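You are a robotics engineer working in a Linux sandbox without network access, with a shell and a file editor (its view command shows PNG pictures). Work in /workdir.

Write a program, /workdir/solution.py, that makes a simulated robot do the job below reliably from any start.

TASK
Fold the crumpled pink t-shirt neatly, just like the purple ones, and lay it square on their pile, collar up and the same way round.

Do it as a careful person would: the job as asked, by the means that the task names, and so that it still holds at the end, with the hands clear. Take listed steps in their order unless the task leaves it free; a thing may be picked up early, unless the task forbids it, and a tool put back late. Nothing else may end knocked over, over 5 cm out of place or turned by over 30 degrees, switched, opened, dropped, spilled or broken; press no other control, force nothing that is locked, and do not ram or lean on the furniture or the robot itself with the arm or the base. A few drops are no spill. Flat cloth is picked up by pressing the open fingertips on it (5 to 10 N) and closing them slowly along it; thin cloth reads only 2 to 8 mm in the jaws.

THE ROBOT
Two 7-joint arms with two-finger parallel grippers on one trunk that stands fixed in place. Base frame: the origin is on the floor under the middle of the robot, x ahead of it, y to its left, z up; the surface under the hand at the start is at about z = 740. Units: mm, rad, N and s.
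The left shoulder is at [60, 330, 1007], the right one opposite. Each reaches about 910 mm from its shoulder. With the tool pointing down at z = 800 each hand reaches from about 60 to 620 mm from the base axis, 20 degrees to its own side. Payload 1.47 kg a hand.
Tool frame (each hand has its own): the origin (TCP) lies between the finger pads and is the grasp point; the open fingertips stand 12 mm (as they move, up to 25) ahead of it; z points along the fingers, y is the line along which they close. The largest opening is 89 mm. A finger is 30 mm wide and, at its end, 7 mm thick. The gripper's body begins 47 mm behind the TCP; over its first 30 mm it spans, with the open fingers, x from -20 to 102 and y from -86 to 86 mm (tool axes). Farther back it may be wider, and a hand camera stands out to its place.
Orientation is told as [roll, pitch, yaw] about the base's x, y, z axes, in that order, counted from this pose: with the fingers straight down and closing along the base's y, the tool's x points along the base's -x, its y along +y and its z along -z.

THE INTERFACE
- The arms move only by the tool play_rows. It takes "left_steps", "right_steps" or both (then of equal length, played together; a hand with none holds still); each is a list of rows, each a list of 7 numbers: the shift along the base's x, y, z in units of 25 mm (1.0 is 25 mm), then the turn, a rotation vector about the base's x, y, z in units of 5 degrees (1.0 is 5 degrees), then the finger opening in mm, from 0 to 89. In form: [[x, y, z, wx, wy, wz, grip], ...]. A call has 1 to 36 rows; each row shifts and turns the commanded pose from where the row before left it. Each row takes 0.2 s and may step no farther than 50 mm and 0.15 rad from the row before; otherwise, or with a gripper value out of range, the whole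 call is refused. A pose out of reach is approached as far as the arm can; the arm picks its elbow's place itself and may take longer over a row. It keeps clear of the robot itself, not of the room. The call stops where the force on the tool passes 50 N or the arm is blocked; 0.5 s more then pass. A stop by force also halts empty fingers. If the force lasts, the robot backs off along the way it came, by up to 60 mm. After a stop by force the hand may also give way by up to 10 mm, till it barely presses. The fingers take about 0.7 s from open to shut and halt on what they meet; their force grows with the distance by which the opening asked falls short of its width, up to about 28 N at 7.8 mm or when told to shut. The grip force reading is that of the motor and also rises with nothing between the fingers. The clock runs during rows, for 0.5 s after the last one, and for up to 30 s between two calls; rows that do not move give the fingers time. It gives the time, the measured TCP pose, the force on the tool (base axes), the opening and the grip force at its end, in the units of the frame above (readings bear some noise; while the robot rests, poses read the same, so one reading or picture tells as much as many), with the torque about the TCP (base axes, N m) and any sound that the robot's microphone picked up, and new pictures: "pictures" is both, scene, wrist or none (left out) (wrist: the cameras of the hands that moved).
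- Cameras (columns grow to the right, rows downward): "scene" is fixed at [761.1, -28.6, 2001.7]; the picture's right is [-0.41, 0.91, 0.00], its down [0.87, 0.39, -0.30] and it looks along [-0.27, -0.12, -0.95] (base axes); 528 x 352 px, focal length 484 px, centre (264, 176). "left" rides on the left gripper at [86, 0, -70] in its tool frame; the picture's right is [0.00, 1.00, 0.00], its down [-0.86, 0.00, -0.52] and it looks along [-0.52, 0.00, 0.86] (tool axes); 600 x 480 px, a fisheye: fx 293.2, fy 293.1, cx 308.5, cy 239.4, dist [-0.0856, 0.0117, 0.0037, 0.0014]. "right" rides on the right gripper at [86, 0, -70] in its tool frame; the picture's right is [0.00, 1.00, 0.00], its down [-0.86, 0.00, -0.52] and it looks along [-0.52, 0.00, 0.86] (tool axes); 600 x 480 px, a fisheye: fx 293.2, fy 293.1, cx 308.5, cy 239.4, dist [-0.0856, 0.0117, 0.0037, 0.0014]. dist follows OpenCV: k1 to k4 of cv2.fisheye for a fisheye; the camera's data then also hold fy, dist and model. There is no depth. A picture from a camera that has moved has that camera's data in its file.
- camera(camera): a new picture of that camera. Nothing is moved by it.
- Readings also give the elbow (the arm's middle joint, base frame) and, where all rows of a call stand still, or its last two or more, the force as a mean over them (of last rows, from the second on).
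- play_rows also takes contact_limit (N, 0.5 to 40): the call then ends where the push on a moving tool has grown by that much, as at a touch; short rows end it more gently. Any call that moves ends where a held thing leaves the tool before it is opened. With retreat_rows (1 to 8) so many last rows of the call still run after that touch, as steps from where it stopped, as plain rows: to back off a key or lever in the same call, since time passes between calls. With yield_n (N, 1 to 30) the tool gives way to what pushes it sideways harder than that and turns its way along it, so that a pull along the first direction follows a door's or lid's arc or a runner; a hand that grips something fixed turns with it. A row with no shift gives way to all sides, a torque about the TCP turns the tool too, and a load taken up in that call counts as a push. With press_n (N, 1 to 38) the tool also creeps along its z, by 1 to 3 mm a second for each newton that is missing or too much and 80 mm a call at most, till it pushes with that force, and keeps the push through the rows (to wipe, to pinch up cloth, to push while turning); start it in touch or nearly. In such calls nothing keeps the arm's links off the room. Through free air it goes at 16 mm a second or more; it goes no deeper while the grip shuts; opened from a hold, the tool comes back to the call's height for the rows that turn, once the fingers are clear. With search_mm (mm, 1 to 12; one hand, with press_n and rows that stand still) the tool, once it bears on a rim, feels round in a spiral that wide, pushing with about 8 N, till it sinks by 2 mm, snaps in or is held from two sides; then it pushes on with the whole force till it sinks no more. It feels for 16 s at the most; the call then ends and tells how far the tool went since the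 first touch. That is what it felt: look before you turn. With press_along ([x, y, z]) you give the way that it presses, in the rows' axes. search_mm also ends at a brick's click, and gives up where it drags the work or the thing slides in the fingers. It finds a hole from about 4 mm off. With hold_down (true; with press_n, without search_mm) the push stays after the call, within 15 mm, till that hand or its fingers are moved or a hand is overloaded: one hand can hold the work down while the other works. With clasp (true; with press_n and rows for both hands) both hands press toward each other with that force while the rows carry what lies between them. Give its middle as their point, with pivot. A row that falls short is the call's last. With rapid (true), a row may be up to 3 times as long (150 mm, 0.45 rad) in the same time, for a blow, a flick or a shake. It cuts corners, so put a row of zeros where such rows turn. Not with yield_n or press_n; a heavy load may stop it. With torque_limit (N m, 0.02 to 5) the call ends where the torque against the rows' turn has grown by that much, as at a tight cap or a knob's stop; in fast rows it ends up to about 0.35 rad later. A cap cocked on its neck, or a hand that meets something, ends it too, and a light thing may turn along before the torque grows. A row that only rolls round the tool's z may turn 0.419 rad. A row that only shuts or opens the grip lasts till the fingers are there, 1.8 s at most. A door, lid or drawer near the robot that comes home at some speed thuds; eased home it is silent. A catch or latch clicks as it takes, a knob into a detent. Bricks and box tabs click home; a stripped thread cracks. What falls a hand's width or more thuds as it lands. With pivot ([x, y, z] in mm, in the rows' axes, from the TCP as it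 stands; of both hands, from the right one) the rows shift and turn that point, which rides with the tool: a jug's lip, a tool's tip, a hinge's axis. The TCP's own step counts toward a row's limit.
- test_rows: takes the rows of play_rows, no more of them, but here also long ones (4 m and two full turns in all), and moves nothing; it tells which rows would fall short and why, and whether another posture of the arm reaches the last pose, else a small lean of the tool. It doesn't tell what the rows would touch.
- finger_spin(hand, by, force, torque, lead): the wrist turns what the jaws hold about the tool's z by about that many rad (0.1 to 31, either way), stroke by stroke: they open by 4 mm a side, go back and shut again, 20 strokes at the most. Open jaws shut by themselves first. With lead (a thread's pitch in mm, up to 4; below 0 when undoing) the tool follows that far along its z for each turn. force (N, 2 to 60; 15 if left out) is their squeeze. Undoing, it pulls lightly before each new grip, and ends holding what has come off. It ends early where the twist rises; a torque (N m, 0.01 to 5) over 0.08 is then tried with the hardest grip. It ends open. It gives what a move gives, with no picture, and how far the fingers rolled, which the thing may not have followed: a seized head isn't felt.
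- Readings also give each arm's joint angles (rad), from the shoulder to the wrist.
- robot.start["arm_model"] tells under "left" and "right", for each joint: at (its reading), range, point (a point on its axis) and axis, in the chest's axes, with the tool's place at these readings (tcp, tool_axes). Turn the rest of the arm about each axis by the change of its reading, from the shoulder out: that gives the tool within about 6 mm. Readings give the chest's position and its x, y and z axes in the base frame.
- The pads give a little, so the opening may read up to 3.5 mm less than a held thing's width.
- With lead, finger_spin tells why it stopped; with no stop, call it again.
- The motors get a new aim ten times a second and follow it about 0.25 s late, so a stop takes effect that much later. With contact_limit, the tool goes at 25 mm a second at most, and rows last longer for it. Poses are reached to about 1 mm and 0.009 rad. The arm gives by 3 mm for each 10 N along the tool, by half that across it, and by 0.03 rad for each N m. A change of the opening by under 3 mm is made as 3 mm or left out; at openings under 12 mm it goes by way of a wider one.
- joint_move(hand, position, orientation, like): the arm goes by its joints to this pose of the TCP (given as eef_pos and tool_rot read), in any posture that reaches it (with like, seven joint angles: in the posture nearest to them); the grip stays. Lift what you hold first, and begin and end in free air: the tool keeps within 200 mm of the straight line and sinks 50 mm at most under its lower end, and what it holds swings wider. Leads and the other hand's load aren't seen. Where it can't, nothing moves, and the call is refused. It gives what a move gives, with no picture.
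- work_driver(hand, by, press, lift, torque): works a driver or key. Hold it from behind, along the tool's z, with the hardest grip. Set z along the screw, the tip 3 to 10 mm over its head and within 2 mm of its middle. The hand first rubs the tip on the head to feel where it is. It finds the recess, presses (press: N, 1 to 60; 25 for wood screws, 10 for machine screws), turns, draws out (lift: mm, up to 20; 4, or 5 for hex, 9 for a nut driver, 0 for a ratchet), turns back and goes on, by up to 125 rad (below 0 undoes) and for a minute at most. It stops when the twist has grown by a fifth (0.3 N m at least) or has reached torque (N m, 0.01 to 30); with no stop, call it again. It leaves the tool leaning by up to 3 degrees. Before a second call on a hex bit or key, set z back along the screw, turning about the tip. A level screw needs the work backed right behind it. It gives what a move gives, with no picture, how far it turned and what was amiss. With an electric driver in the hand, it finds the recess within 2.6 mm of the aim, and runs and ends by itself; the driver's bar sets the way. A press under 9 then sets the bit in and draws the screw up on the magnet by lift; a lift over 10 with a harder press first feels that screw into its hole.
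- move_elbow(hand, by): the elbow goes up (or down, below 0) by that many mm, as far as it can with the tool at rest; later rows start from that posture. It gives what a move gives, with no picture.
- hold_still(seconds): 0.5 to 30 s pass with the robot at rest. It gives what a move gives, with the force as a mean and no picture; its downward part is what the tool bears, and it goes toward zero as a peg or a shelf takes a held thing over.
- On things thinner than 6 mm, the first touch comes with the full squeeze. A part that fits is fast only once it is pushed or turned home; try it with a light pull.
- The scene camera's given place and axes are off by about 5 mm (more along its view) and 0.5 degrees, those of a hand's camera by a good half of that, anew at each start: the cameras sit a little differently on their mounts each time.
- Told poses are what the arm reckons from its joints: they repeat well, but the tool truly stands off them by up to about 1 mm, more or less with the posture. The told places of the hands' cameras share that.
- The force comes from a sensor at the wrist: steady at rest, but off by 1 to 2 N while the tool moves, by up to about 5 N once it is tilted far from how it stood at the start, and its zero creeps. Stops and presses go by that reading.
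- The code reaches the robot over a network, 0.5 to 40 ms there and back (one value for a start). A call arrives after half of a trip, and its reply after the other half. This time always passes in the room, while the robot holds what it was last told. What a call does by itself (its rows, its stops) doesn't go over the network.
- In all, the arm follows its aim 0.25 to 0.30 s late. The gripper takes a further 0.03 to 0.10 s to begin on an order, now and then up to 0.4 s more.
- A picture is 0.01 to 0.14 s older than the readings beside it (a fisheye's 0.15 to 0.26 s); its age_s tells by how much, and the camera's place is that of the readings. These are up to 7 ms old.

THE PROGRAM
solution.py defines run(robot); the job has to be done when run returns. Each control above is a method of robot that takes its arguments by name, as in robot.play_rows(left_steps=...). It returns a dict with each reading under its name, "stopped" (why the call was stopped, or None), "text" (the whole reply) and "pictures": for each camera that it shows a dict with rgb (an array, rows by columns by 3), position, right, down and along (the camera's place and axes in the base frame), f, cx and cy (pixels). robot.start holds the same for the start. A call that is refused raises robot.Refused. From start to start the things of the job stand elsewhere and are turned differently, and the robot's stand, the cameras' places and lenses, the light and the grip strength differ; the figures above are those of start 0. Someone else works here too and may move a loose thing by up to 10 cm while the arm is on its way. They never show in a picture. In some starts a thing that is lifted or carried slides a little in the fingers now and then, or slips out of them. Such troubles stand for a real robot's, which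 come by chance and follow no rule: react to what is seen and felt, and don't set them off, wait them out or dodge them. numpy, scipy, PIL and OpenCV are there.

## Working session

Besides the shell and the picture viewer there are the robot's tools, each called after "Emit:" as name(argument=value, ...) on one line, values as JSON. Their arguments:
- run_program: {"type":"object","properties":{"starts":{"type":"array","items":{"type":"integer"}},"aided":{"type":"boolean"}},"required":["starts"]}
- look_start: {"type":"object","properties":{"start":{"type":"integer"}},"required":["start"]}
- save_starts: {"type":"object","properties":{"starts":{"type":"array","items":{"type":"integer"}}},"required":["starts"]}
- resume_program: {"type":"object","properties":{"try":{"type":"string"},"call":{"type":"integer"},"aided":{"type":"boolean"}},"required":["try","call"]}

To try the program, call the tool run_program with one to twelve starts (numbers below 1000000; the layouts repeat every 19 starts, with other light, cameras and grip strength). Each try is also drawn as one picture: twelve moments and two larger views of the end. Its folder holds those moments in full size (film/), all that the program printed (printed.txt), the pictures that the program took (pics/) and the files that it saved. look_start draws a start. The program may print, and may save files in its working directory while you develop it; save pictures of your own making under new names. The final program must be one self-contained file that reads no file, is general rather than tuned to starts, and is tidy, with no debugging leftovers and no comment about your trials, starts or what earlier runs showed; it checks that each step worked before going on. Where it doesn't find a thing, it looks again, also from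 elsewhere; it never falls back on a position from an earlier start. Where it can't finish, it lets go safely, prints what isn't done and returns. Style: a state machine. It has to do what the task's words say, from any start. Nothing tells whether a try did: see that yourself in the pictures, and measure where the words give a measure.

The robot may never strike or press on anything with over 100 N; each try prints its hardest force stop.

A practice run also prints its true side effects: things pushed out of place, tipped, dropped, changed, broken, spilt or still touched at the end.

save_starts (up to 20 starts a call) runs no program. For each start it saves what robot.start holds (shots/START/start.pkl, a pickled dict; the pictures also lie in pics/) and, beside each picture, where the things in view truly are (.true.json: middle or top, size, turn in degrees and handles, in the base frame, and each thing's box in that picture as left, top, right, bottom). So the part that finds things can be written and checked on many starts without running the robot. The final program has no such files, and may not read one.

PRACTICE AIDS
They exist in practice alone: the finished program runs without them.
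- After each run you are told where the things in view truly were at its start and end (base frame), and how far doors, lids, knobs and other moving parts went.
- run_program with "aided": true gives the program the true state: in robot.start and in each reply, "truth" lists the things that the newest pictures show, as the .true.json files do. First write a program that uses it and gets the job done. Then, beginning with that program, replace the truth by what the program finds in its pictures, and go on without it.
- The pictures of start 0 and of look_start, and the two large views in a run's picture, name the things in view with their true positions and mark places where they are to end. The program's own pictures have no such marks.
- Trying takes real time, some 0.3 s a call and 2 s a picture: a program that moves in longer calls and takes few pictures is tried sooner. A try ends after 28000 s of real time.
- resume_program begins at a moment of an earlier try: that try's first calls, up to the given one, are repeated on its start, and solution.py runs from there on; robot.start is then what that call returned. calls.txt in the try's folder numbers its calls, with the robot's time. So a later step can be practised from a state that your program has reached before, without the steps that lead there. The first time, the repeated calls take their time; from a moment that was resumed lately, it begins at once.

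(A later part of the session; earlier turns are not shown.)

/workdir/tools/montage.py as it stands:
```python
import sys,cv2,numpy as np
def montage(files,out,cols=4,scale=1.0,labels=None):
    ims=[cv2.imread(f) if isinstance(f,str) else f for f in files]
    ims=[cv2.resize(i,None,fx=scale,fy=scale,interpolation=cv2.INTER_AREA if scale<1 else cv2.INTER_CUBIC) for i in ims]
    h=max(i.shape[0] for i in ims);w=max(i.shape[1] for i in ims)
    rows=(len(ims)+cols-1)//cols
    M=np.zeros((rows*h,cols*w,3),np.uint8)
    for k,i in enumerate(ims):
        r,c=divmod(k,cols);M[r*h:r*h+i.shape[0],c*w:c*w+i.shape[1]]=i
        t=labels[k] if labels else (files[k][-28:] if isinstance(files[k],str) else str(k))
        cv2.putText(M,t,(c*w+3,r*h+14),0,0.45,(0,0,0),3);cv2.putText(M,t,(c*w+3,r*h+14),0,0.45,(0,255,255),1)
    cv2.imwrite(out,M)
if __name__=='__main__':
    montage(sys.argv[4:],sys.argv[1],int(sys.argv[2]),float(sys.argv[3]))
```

```bash
cd /workdir; cat tools/looks.py tools/close.py tools/geo.py; for s in 0 1 2 3 4 5 6 7 8 9 10 16; do echo "--- $s"; grep -E "^==|Trouble|fit|END|STOPPED|Error" runs/021_start$s/log.txt | cut -c1-200; done
```

```text
"""looks.py 'runs/020*' res [first last] : one row per run, top views of its two-hand looks"""
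import sys,glob,os; sys.path.insert(0,'/workdir/tools')
import geo,numpy as np,cv2
from montage import montage
def looks(r):
    out=[]
    for f in sorted(glob.glob(r+'/pics/*_left.png')):
        g=f.replace('left','right')
        if os.path.exists(g):
            cams=[geo.load_pic(f),geo.load_pic(g)]
            if cams[0]['right'][1]<-0.95 and cams[1]['right'][1]<-0.95 and cams[0]['position'][2]>1100: out.append((os.path.basename(f)[:3],cams))
    return out
def tv(cams,xr,yr,res,z=745):
    a,b=[geo.topview(c,z=z,xr=xr,yr=yr,res=res,grid=i==0) for i,c in enumerate(cams)]
    return a
if __name__=='__main__':
    runs=[r for p in sys.argv[1].split(',') for r in sorted(glob.glob(p),key=lambda r:(r.split('_')[0],int(r.split('start')[1])))]
    res=float(sys.argv[2]);sl=slice(*[int(v) if v!='-' else None for v in sys.argv[3:5]]) if len(sys.argv)>3 else slice(2,None)
    xr=eval(os.environ.get('XR','(230,800)'));yr=eval(os.environ.get('YR','(-300,380)'));cols=int(os.environ.get('COLS',0))
    rows=[[(r.split('/')[-1][4:].replace('start','s')+' '+n,tv(c,xr,yr,res)) for n,c in looks(r)[sl]] for r in runs]
    if cols: items=[x for r in rows for x in r]
    else:
        cols=max(map(len,rows));items=[x for r in rows for x in r+[('',np.zeros((8,8,3),np.uint8))]*(cols-len(r))]
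        cols*=int(os.environ.get('PER',1))
    montage([i for _,i in items],'/workdir/view/m.png',cols,1,[l for l,_ in items])
import sys,glob,re; sys.path.insert(0,'/workdir/tools')
from looks import *
ims=[];lab=[]
k=int(sys.argv[2])
for s in sys.argv[3:]:
    r=f'/workdir/runs/{sys.argv[1]}_start{s}';L=looks(r);T=[l for l in open(r+'/log.txt') if l.startswith('    T')]
    n,c=L[k];res=float(os.environ.get("RES",1));xr=eval(os.environ.get("XR","(350,690)"));yr=eval(os.environ.get("YR","(-220,340)"))
    im=geo.topview(c[1],z=750,xr=xr,yr=yr,res=res);im=np.clip(im*(150/np.percentile(im,80)),0,255).astype(np.uint8)
    m=re.match(r'    T (.*) neck (.*) open',T[k]);P=eval(m[1])+[eval(m[2])]
    for p,t in zip(P,'HhSsN'): cv2.putText(im,t,(int((yr[1]-p[1])/res)-4,int((xr[1]-p[0])/res)+4),0,0.5,(0,255,0),1)
    ims.append(im);lab.append(f's{s} {n}')
montage(ims,'/workdir/view/m.png',int(os.environ.get("COLS",3)),1,lab)
import numpy as np, cv2, json, pickle
def load_pic(path):
    c=json.load(open(path[:-4]+'.json'))
    c['rgb']=cv2.imread(path)[:,:,::-1].copy()
    return c
def project(c,P):
    P=np.asarray(P,float)-np.asarray(c['position'],float)
    x=P@np.asarray(c['right']);y=P@np.asarray(c['down']);z=P@np.asarray(c['along'])
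    if c.get('model')=='fisheye':
        r=np.hypot(x,y)+1e-9;t=np.arctan2(r,z);k=c['dist']
        td=t*(1+k[0]*t**2+k[1]*t**4+k[2]*t**6+k[3]*t**8)
        return np.stack([c['cx']+c['f']*td*x/r,c['cy']+c['fy']*td*y/r],-1)
    z=np.maximum(z,1e-3)
    return np.stack([c['cx']+c['f']*x/z,c['cy']+c.get('fy',c['f'])*y/z],-1)
def ray(c,uv):
    uv=np.asarray(uv,float)
    x=(uv[...,0]-c['cx'])/c['f'];y=(uv[...,1]-c['cy'])/c.get('fy',c['f'])
    if c.get('model')=='fisheye':
        td=np.hypot(x,y)+1e-9;t=td.copy();k=c['dist']
        for _ in range(12):
            t=t-(t*(1+k[0]*t**2+k[1]*t**4+k[2]*t**6+k[3]*t**8)-td)/(1+3*k[0]*t**2+5*k[1]*t**4+7*k[2]*t**6+9*k[3]*t**8)
        x,y,z=np.sin(t)*x/td,np.sin(t)*y/td,np.cos(t)
    else: z=np.ones_like(x)
    d=x[...,None]*np.asarray(c['right'])+y[...,None]*np.asarray(c['down'])+z[...,None]*np.asarray(c['along'])
    return d/np.linalg.norm(d,axis=-1,keepdims=True)
def on_plane(c,uv,z):
    d=ray(c,uv);p=np.asarray(c['position'],float)
    return p+d*((z-p[2])/d[...,2])[...,None]
def topview(c,z=740,xr=(100,1150),yr=(-700,800),res=1.5,grid=True):
    # x up, y left
    xs=np.arange(xr[1],xr[0],-res);ys=np.arange(yr[1],yr[0],-res)
    Y,X=np.meshgrid(ys,xs)
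    uv=project(c,np.stack([X,Y,np.full_like(X,z)],-1)).astype(np.float32)
    im=cv2.remap(np.ascontiguousarray(c['rgb'][:,:,::-1]),uv[...,0],uv[...,1],cv2.INTER_CUBIC)
    if grid:
        for x in range(int(np.ceil(xr[0]/100)*100),int(xr[1]),100):
            r=int((xr[1]-x)/res)
            cv2.putText(im,str(x),(0,r),0,0.4,(0,255,255),1)
            for y in range(int(np.ceil(yr[0]/100)*100),int(yr[1]),100):
                cc=int((yr[1]-y)/res); cv2.drawMarker(im,(cc,r),(0,255,255),cv2.MARKER_CROSS,5,1)
        for y in range(int(np.ceil(yr[0]/100)*100),int(yr[1]),100):
            cv2.putText(im,str(y),(int((yr[1]-y)/res)-12,im.shape[0]-3),0,0.4,(0,255,255),1)
    return im
--- 0
== get_ready
== hang_up
== stretch
== hang_and_lay [666.   0.] 180 90 335 
== survey
   fit [619.7, 1.5, 217.7, 139.5, 52.0, 1.8, 15.7] [580.3, -46.6, 286.9, 0.0, 400.0, 18.4, 173.1] area 92940.0
== spread
== hang_and_lay [376.  50.] 0 90 367.0  35
== survey
   fit [511.4, 47.0, 176.0, 17.0, 173.6, 3.1, 22.0] [516.0, 46.5, 176.8, 0.0, 400.0, 5.6, 20.0] area 135396.0
== spread
== hang_and_lay [540.  44.] 85 -5 367.0  35
== survey
   fit [557.4, 188.3, 261.3, 175.5, 186.5, 4.1, 29.0] [556.1, 174.9, 262.0, 0.0, 400.0, 8.3, 31.6] area 130588.0
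== spread
== hang_and_lay [376.  50.] 0 90 367.0  35
Trouble: the cloth slipped from the fingers
== let_go
Trouble: a hand did not get to its place
== let_go
Trouble: a hand did not get to its place
== let_go
Trouble: a hand did not get to its place
== let_go
Trouble: a hand did not get to its place
== let_go
Trouble: a hand did not get to its place
== let_go
Trouble: a hand did not get to its place
== let_go
Trouble: a hand did not get to its place
== let_go
Trouble: a hand did not get to its place
== let_go
Trouble: a hand did not get to its place
== let_go
Trouble: a hand did not get to its place
== let_go
Trouble: a hand did not get to its place
== let_go
Trouble: a hand did not get to its place
== let_go
Trouble: a hand did not get to its place
== let_go
Trouble: a hand did not get to its place
== let_go
Trouble: a hand did not get to its place
== let_go
Trouble: a hand did not get to its place
== let_go
Trouble: a hand did not get to its place
== let_go
Trouble: a hand did not get to its place
== let_go
Trouble: a hand did not get to its place
== let_go
Trouble: a hand did not get to its place
== let_go
Trouble: a hand did not get to its place
== let_go
Trouble: a hand did not get to its place
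== let_go
Trouble: a hand did not get to its place
== let_go
Trouble: a hand did not get to its place
== let_go
Trouble: a hand did not get to its place
== let_go
Trouble: a hand did not get to its place
== let_go
Trouble: a hand did not get to its place
== let_go
Trouble: a hand did not get to its place
== let_go
Trouble: a hand did not get to its place
== let_go
Trouble: a hand did not get to its place
== let_go
Trouble: a hand did not get to its place
== let_go
END t 150.1 real 918 edge 270.0 collar 306.0 cy 50
--- 1
== get_ready
== hang_up
== stretch
== hang_and_lay [660.   0.] 180 90 335 
== survey
   fit [595.4, -7.1, 2.1, 355.6, 98.3, 2.1, 15.5] [593.0, -8.1, 1.8, 0.0, 400.0, 10.5, 108.3] area 110228.0
== hang_up
== stretch
== hang_and_lay [660.   0.] 180 90 335 
== survey
   fit [677.4, 19.6, 51.1, 298.2, 49.0, 1.3, 9.9] [674.6, 20.8, 51.6, 0.0, 400.0, 11.8, 203.1] area 97536.0
== spread
== hang_and_lay [740.  50.] 180 90 427.0  0
== survey
   fit [547.0, 30.9, 184.1, 88.5, 147.3, 4.8, 23.6] [543.9, 41.5, 180.7, 0.0, 400.0, 7.0, 66.1] area 131364.0
== spread
== hang_and_lay [370.  50.] 0 90 367.0  35
== survey
   fit [499.4, 44.7, 175.8, 5.8, 155.1, 4.8, 32.0] [501.6, 44.2, 176.0, 0.0, 400.0, 9.5, 45.5] area 126856.0
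== spread
== hang_and_lay [370.  50.] 0 90 367.0  35
== survey
   fit [514.2, 55.8, 181.4, 179.7, 196.6, 2.8, 27.5] [507.6, 56.7, 180.4, 0.0, 400.0, 6.0, 27.5] area 133844.0
== spread
END t 171.5 real 1126 edge 266.0 collar 300.0 cy 50
--- 2
== get_ready
== hang_up
== stretch
== hang_and_lay [690   0] 180 90 335 
== survey
   fit [628.8, -2.4, 3.2, 354.6, 92.7, 2.5, 20.2] [623.7, -1.6, 1.0, 0.0, 400.0, 12.0, 110.5] area 108452.0
== hang_up
== stretch
Trouble: the pinch caught no cloth
== let_go
== survey
   fit [625.1, -81.0, 305.7, 30.9, 0.2, 8.0, 51.2] [644.0, -61.5, 14.6, 0.0, 400.0, 18.5, 241.0] area 72052.0
== hang_up
== stretch
== hang_and_lay [690   0] 180 90 335 
== survey
   fit [646.0, -10.0, 217.9, 139.1, 51.7, 4.8, 39.9] [589.5, -21.5, 131.3, 0.0, 400.0, 19.3, 149.2] area 91104.0
== spread
== hang_and_lay [373.   49.5] 0 90 394.0  35
== survey
   fit [538.4, 44.4, 179.2, 75.6, 179.4, 4.8, 59.9] [538.7, 45.3, 178.9, 0.0, 400.0, 7.4, 76.2] area 129072.0
== spread
END t 154.4 real 1119 edge 314.0 collar 330 cy 49.53566663245408
--- 3
== get_ready
== hang_up
== stretch
== hang_and_lay [616.   0.] 180 90 335 
== survey
   fit [554.3, -10.1, 220.9, 136.2, 85.0, 2.2, 19.1] [481.4, -4.4, 265.9, 0.0, 400.0, 16.5, 111.8] area 108732.0
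== spread
== hang_and_lay [494.  -4.] 85 -5 367.0  35
== survey
   fit [506.9, 106.4, 258.2, 5.0, 113.1, 3.8, 33.9] [510.9, 116.9, 259.5, 0.0, 400.0, 11.6, 94.4] area 115252.0
== hang_up
== stretch
== hang_and_lay [616.   0.] 180 90 335 
== survey
   fit [560.7, -1.2, 137.8, 222.1, 53.4, 2.5, 21.6] [521.0, 50.0, 70.8, 0.0, 400.0, 17.4, 161.0] area 96600.0
== spread
== hang_and_lay [299.  50.] 0 90 394.0  35
== survey
   fit [455.1, 44.4, 177.5, 28.9, 148.1, 5.7, 46.2] [460.5, 45.7, 178.6, 0.0, 400.0, 8.7, 61.8] area 128800.0
== hang_up
END t 151.9 real 1036 edge 224.0 collar 256.0 cy 50
--- 4
== get_ready
== hang_up
== stretch
== hang_and_lay [666.   0.] 180 90 335 
== survey
   fit [591.6, -9.3, 0.7, 357.3, 101.8, 2.5, 18.6] [589.1, -8.7, 0.9, 0.0, 400.0, 10.8, 103.5] area 110708.0
== hang_up
== stretch
== hang_and_lay [666.   0.] 180 90 335 
== survey
   fit [647.8, -3.3, 138.1, 221.3, 40.4, 2.1, 20.3] [590.6, -0.1, 220.0, 0.0, 400.0, 18.4, 164.6] area 90812.0
== spread
Trouble: the pinch caught no cloth
== let_go
== survey
   fit [722.6, 6.4, 41.4, 319.0, -36.2, 2.4, 19.3] [589.7, 10.8, 220.1, 0.0, 400.0, 18.1, 165.6] area 90508.0
== spread
Trouble: the pinch caught no cloth
== let_go
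== survey
   fit [646.9, 6.5, 138.8, 221.3, 37.1, 2.5, 19.2] [589.7, 11.7, 220.2, 0.0, 400.0, 18.2, 167.6] area 89740.0
== spread
Trouble: the pinch caught no cloth
== let_go
== survey
   fit [647.1, 9.9, 139.0, 221.1, 35.8, 2.7, 17.1] [620.6, 44.0, 64.4, 0.0, 400.0, 18.1, 192.0] area 89268.0
== spread
Trouble: the pinch caught no cloth
== let_go
== survey
   fit [646.1, 11.5, 138.8, 221.6, 36.6, 2.7, 20.1] [587.4, 18.4, 220.3, 0.0, 400.0, 18.1, 165.2] area 90500.0
== spread
Trouble: the pinch caught no cloth
== let_go
END t 154.0 real 997 edge 270.0 collar 306.0 cy 50
--- 5
== get_ready
== hang_up
== stretch
== hang_and_lay [614.   0.] 180 90 335 
== survey
   fit [557.8, 4.8, 220.3, 139.4, 64.4, 2.0, 28.8] [515.2, -48.6, 285.6, 0.0, 400.0, 17.4, 155.2] area 101876.0
== spread
== hang_and_lay [488.  -8.] 85 -5 367.0  35
== survey
   fit [506.8, 110.0, 261.8, 2.9, 122.5, 3.0, 34.0] [507.1, 113.2, 262.0, 0.0, 400.0, 10.0, 89.8] area 119224.0
== hang_up
== stretch
== hang_and_lay [614.   0.] 180 90 335 
== survey
   fit [542.1, -27.1, 219.7, 138.1, 77.5, 2.5, 23.0] [494.8, -67.3, 284.0, 0.0, 400.0, 16.5, 137.5] area 106060.0
== spread
== hang_and_lay [324.   47.9] 0 90 367.0  35
== survey
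   fit [474.0, 48.5, 181.7, 0.0, 400.0, 3.5, 24.4] [474.0, 48.5, 181.7, 0.0, 400.0, 3.5, 24.4] area 141568.0
== spread
== hang_and_lay [324.   47.9] 0 90 367.0  35
== survey
   fit [477.0, 54.5, 180.8, 0.0, 400.0, 2.2, 17.0] [477.0, 54.5, 180.8, 0.0, 400.0, 2.2, 17.0] area 147216.0
== fold_sides
END t 170.6 real 1131 edge 218.0 collar 254.0 cy 47.87646566164153
--- 6
== get_ready
== hang_up
== stretch
== hang_and_lay [666.   0.] 180 90 335 
== survey
   fit [600.5, 3.7, 218.4, 140.5, 73.0, 2.5, 22.3] [556.6, -6.9, 131.8, 0.0, 400.0, 16.9, 137.8] area 104324.0
== spread
== hang_and_lay [540.  46.] 85 -5 367.0  35
== survey
   fit [558.3, 146.7, 263.4, 1.8, 102.9, 3.8, 50.9] [557.4, 150.5, 262.4, 0.0, 400.0, 11.7, 113.3] area 109084.0
== hang_up
== stretch
== hang_and_lay [666.   0.] 180 90 335 
== survey
   fit [598.2, -24.0, 218.5, 135.7, 98.8, 2.2, 34.7] [594.9, -23.4, 217.8, 0.0, 400.0, 9.7, 159.0] area 114576.0
== spread
Trouble: the pinch caught no cloth
== let_go
== survey
   fit [593.9, -23.3, 219.1, 135.3, 95.4, 2.7, 28.9] [543.2, -2.8, 79.5, 0.0, 400.0, 15.7, 104.4] area 111944.0
== spread
Trouble: the pinch caught no cloth
== let_go
END t 150.9 real 991 edge 270.0 collar 306.0 cy 50
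--- 7
== get_ready
== hang_up
== stretch
== hang_and_lay [668.   0.] 180 90 335 
== survey
   fit [636.3, -1.7, 215.7, 141.7, 47.2, 2.0, 11.4] [590.7, -13.0, 137.9, 0.0, 400.0, 18.7, 168.5] area 92272.0
== spread
== hang_and_lay [378.  50.] 0 90 367.0  35
== survey
   fit [529.5, 48.5, 178.7, 171.3, 206.3, 2.3, 23.4] [526.4, 49.8, 178.0, 0.0, 400.0, 4.0, 27.3] area 139708.0
== spread
== hang_and_lay [542.  42.] 85 -5 367.0  35
== survey
   fit [568.0, 187.3, 262.1, 184.2, 156.7, 4.6, 57.6] [555.9, 150.8, 256.6, 0.0, 400.0, 13.0, 51.7] area 122520.0
== spread
== hang_and_lay [351.  50.] 0 90 394.0  35
== survey
   fit [529.9, 57.4, 179.8, 0.0, 400.0, 2.9, 41.3] [529.9, 57.4, 179.8, 0.0, 400.0, 2.9, 41.3] area 143668.0
== spread
== hang_and_lay [378.  50.] 0 90 367.0  35
== survey
   fit [531.2, 49.0, 180.6, 0.0, 400.0, 3.5, 26.7] [531.2, 49.0, 180.6, 0.0, 400.0, 3.5, 26.7] area 142960.0
== spread
== hang_and_lay [378.  50.] 0 90 367.0  35
== survey
   fit [530.9, 55.3, 181.3, 0.0, 400.0, 2.2, 11.7] [530.9, 55.3, 181.3, 0.0, 400.0, 2.2, 11.7] area 144068.0
== fold_sides
END t 166.4 real 1148 edge 272.0 collar 308.0 cy 50
--- 8
== get_ready
== hang_up
== stretch
== hang_and_lay [662.   0.] 180 90 335 
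== survey
   fit [597.3, -4.1, 221.6, 137.8, 96.1, 1.8, 13.7] [595.9, -4.6, 221.7, 0.0, 400.0, 9.2, 165.3] area 114388.0
== spread
== hang_and_lay [536.  44.] 85 -5 367.0  35
== survey
   fit [548.5, 169.7, 262.0, 13.1, 180.3, 3.4, 27.5] [549.4, 173.9, 262.7, 0.0, 400.0, 5.5, 28.2] area 135944.0
== spread
== hang_and_lay [372.  50.] 0 90 367.0  35
== survey
   fit [518.4, 47.0, 180.9, 0.0, 400.0, 4.1, 44.2] [518.4, 47.0, 180.9, 0.0, 400.0, 4.1, 44.2] area 138412.0
== spread
== hang_and_lay [372.  50.] 0 90 367.0  35
== survey
   fit [517.0, 38.1, 180.1, 71.7, 193.9, 1.3, 9.4] [517.2, 38.9, 179.9, 0.0, 400.0, 3.3, 65.5] area 138936.0
== spread
== hang_and_lay [372.  50.] 0 90 367.0  35
== survey
   fit [517.0, 41.5, 179.9, 181.0, 203.4, 2.8, 28.4] [510.7, 41.3, 179.9, 0.0, 400.0, 4.3, 32.5] area 138148.0
== spread
== hang_and_lay [372.  50.] 0 90 367.0  35
== survey
   fit [519.1, 45.8, 179.4, 0.0, 400.0, 2.6, 30.7] [519.1, 45.8, 179.4, 0.0, 400.0, 2.6, 30.7] area 142608.0
== spread
END t 165.2 real 1117 edge 266.0 collar 302.0 cy 50
--- 9
== get_ready
== hang_up
== stretch
== hang_and_lay [670.   0.] 180 90 335 
== survey
   fit [624.8, -0.7, 216.7, 139.7, 56.2, 2.2, 14.9] [576.7, -8.9, 133.1, 0.0, 400.0, 17.6, 153.2] area 97032.0
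== spread
== hang_and_lay [380.   48.7] 0 90 367.0  35
== survey
   fit [523.5, 49.1, 176.7, 0.0, 400.0, 4.0, 20.1] [523.5, 49.1, 176.7, 0.0, 400.0, 4.0, 20.1] area 139532.0
== spread
== hang_and_lay [540.  -8.] 85 -5 367.0  35
== survey
   fit [558.1, 110.3, 264.3, 359.0, 130.0, 3.7, 56.2] [558.7, 113.4, 264.4, 0.0, 400.0, 10.2, 80.4] area 118204.0
== spread
== hang_and_lay [380.   48.7] 0 90 367.0  35
== survey
   fit [506.6, 64.0, 181.1, 343.5, 168.9, 3.0, 28.0] [509.4, 63.9, 180.9, 0.0, 400.0, 6.7, 45.7] area 133436.0
== spread
== hang_and_lay [380.   48.7] 0 90 367.0  35
== survey
   fit [513.8, 75.7, 187.2, 341.5, 166.8, 2.8, 23.0] [517.2, 75.6, 187.0, 0.0, 400.0, 6.7, 45.2] area 136168.0
== spread
== hang_and_lay [750.   48.7] 180 90 427.0  0
== survey
   fit [553.6, 43.1, 180.0, 0.0, 400.0, 3.7, 46.9] [553.6, 43.1, 180.0, 0.0, 400.0, 3.7, 46.9] area 140924.0
== spread
END t 173.1 real 1167 edge 270.0 collar 310.0 cy 48.74880940318167
--- 10
== get_ready
== hang_up
== stretch
Trouble: the pinch caught no cloth
== let_go
== survey
   fit [646.6, -48.4, 301.2, 34.5, 2.4, 10.4, 118.8] [658.6, -17.5, 14.3, 0.0, 400.0, 19.0, 243.5] area 61512.0
== hang_up
== stretch
== hang_and_lay [691.   0.] 180 90 335 
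== survey
   fit [654.8, 21.2, 64.0, 296.3, 52.0, 1.3, 13.6] [652.6, 21.5, 64.0, 0.0, 400.0, 11.4, 198.9] area 97876.0
== spread
== hang_and_lay [771.   46.2] 180 90 427.0  0
== survey
   fit [599.7, 45.0, 178.5, 181.5, 191.6, 6.6, 82.0] [579.5, 38.9, 181.2, 0.0, 400.0, 10.3, 68.0] area 123592.0
== hang_up
== stretch
== hang_and_lay [691.   0.] 180 90 335 
== survey
   fit [643.8, -35.3, 7.1, 352.9, 57.4, 1.7, 13.4] [584.1, 3.5, 76.5, 0.0, 400.0, 18.1, 134.6] area 99196.0
== hang_up
END t 152.8 real 1084 edge 316.0 collar 331.0 cy 46.17148125384142
--- 16
== get_ready
== hang_up
== stretch
Trouble: the pinch caught no cloth
== let_go
== survey
   fit [305.0, -84.5, 245.5, 321.6, -1.8, 10.8, 108.4] [294.5, -65.1, 193.1, 0.0, 400.0, 18.5, 250.7] area 59056.0
== hang_up
Trouble: the pinch caught no cloth
== let_go
== survey
   fit [354.9, -89.3, 277.6, 270.1, 10.8, 11.5, 96.4] [552.7, -18.8, 8.4, 0.0, 400.0, 17.5, 247.2] area 59384.0
== hang_up
== stretch
== hang_and_lay [620.   0.] 180 90 335 
== survey
   fit [593.4, -3.4, 224.2, 136.4, 44.2, 2.3, 15.5] [561.4, -48.7, 294.2, 0.0, 400.0, 17.9, 181.4] area 92116.0
== spread
== hang_and_lay [303.   0.] 0 90 394.0  35
Trouble: the cloth slipped from the fingers
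== let_go
Trouble: a hand did not get to its place
== let_go
Trouble: a hand did not get to its place
== let_go
Trouble: a hand did not get to its place
== let_go
Trouble: a hand did not get to its place
== let_go
Trouble: a hand did not get to its place
== let_go
Trouble: a hand did not get to its place
== let_go
Trouble: a hand did not get to its place
== let_go
Trouble: a hand did not get to its place
== let_go
Trouble: a hand did not get to its place
== let_go
Trouble: a hand did not get to its place
== let_go
Trouble: a hand did not get to its place
== let_go
Trouble: a hand did not get to its place
== let_go
Trouble: a hand did not get to its place
== let_go
Trouble: a hand did not get to its place
== let_go
Trouble: a hand did not get to its place
== let_go
Trouble: a hand did not get to its place
== let_go
Trouble: a hand did not get to its place
== let_go
Trouble: a hand did not get to its place
== let_go
Trouble: a hand did not get to its place
== let_go
Trouble: a hand did not get to its place
== let_go
Trouble: a hand did not get to its place
== let_go
Trouble: a hand did not get to its place
== let_go
Trouble: a hand did not get to its place
== let_go
Trouble: a hand did not get to its place
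== let_go
Trouble: a hand did not get to its place
== let_go
Trouble: a hand did not get to its place
== let_go
Trouble: a hand did not get to its place
== let_go
Trouble: a hand did not get to its place
== let_go
Trouble: a hand did not get to its place
== let_go
Trouble: a hand did not get to its place
== let_go
Trouble: a hand did not get to its place
== let_go
END t 150.4 real 969 edge 224.0 collar 260.0 cy 0
```

```bash
cd /workdir; XR='(200,860)' YR='(-330,420)' python tools/looks.py 'runs/021_start[0-5]' 2.6 2 - ; cp view/m.png view/m1.png; XR='(200,860)' YR='(-330,420)' python tools/looks.py 'runs/021_start[6-9],runs/021_start1[06]' 2.6 2 -; cp view/m.png view/m2.png
```

```text
(no output)
```

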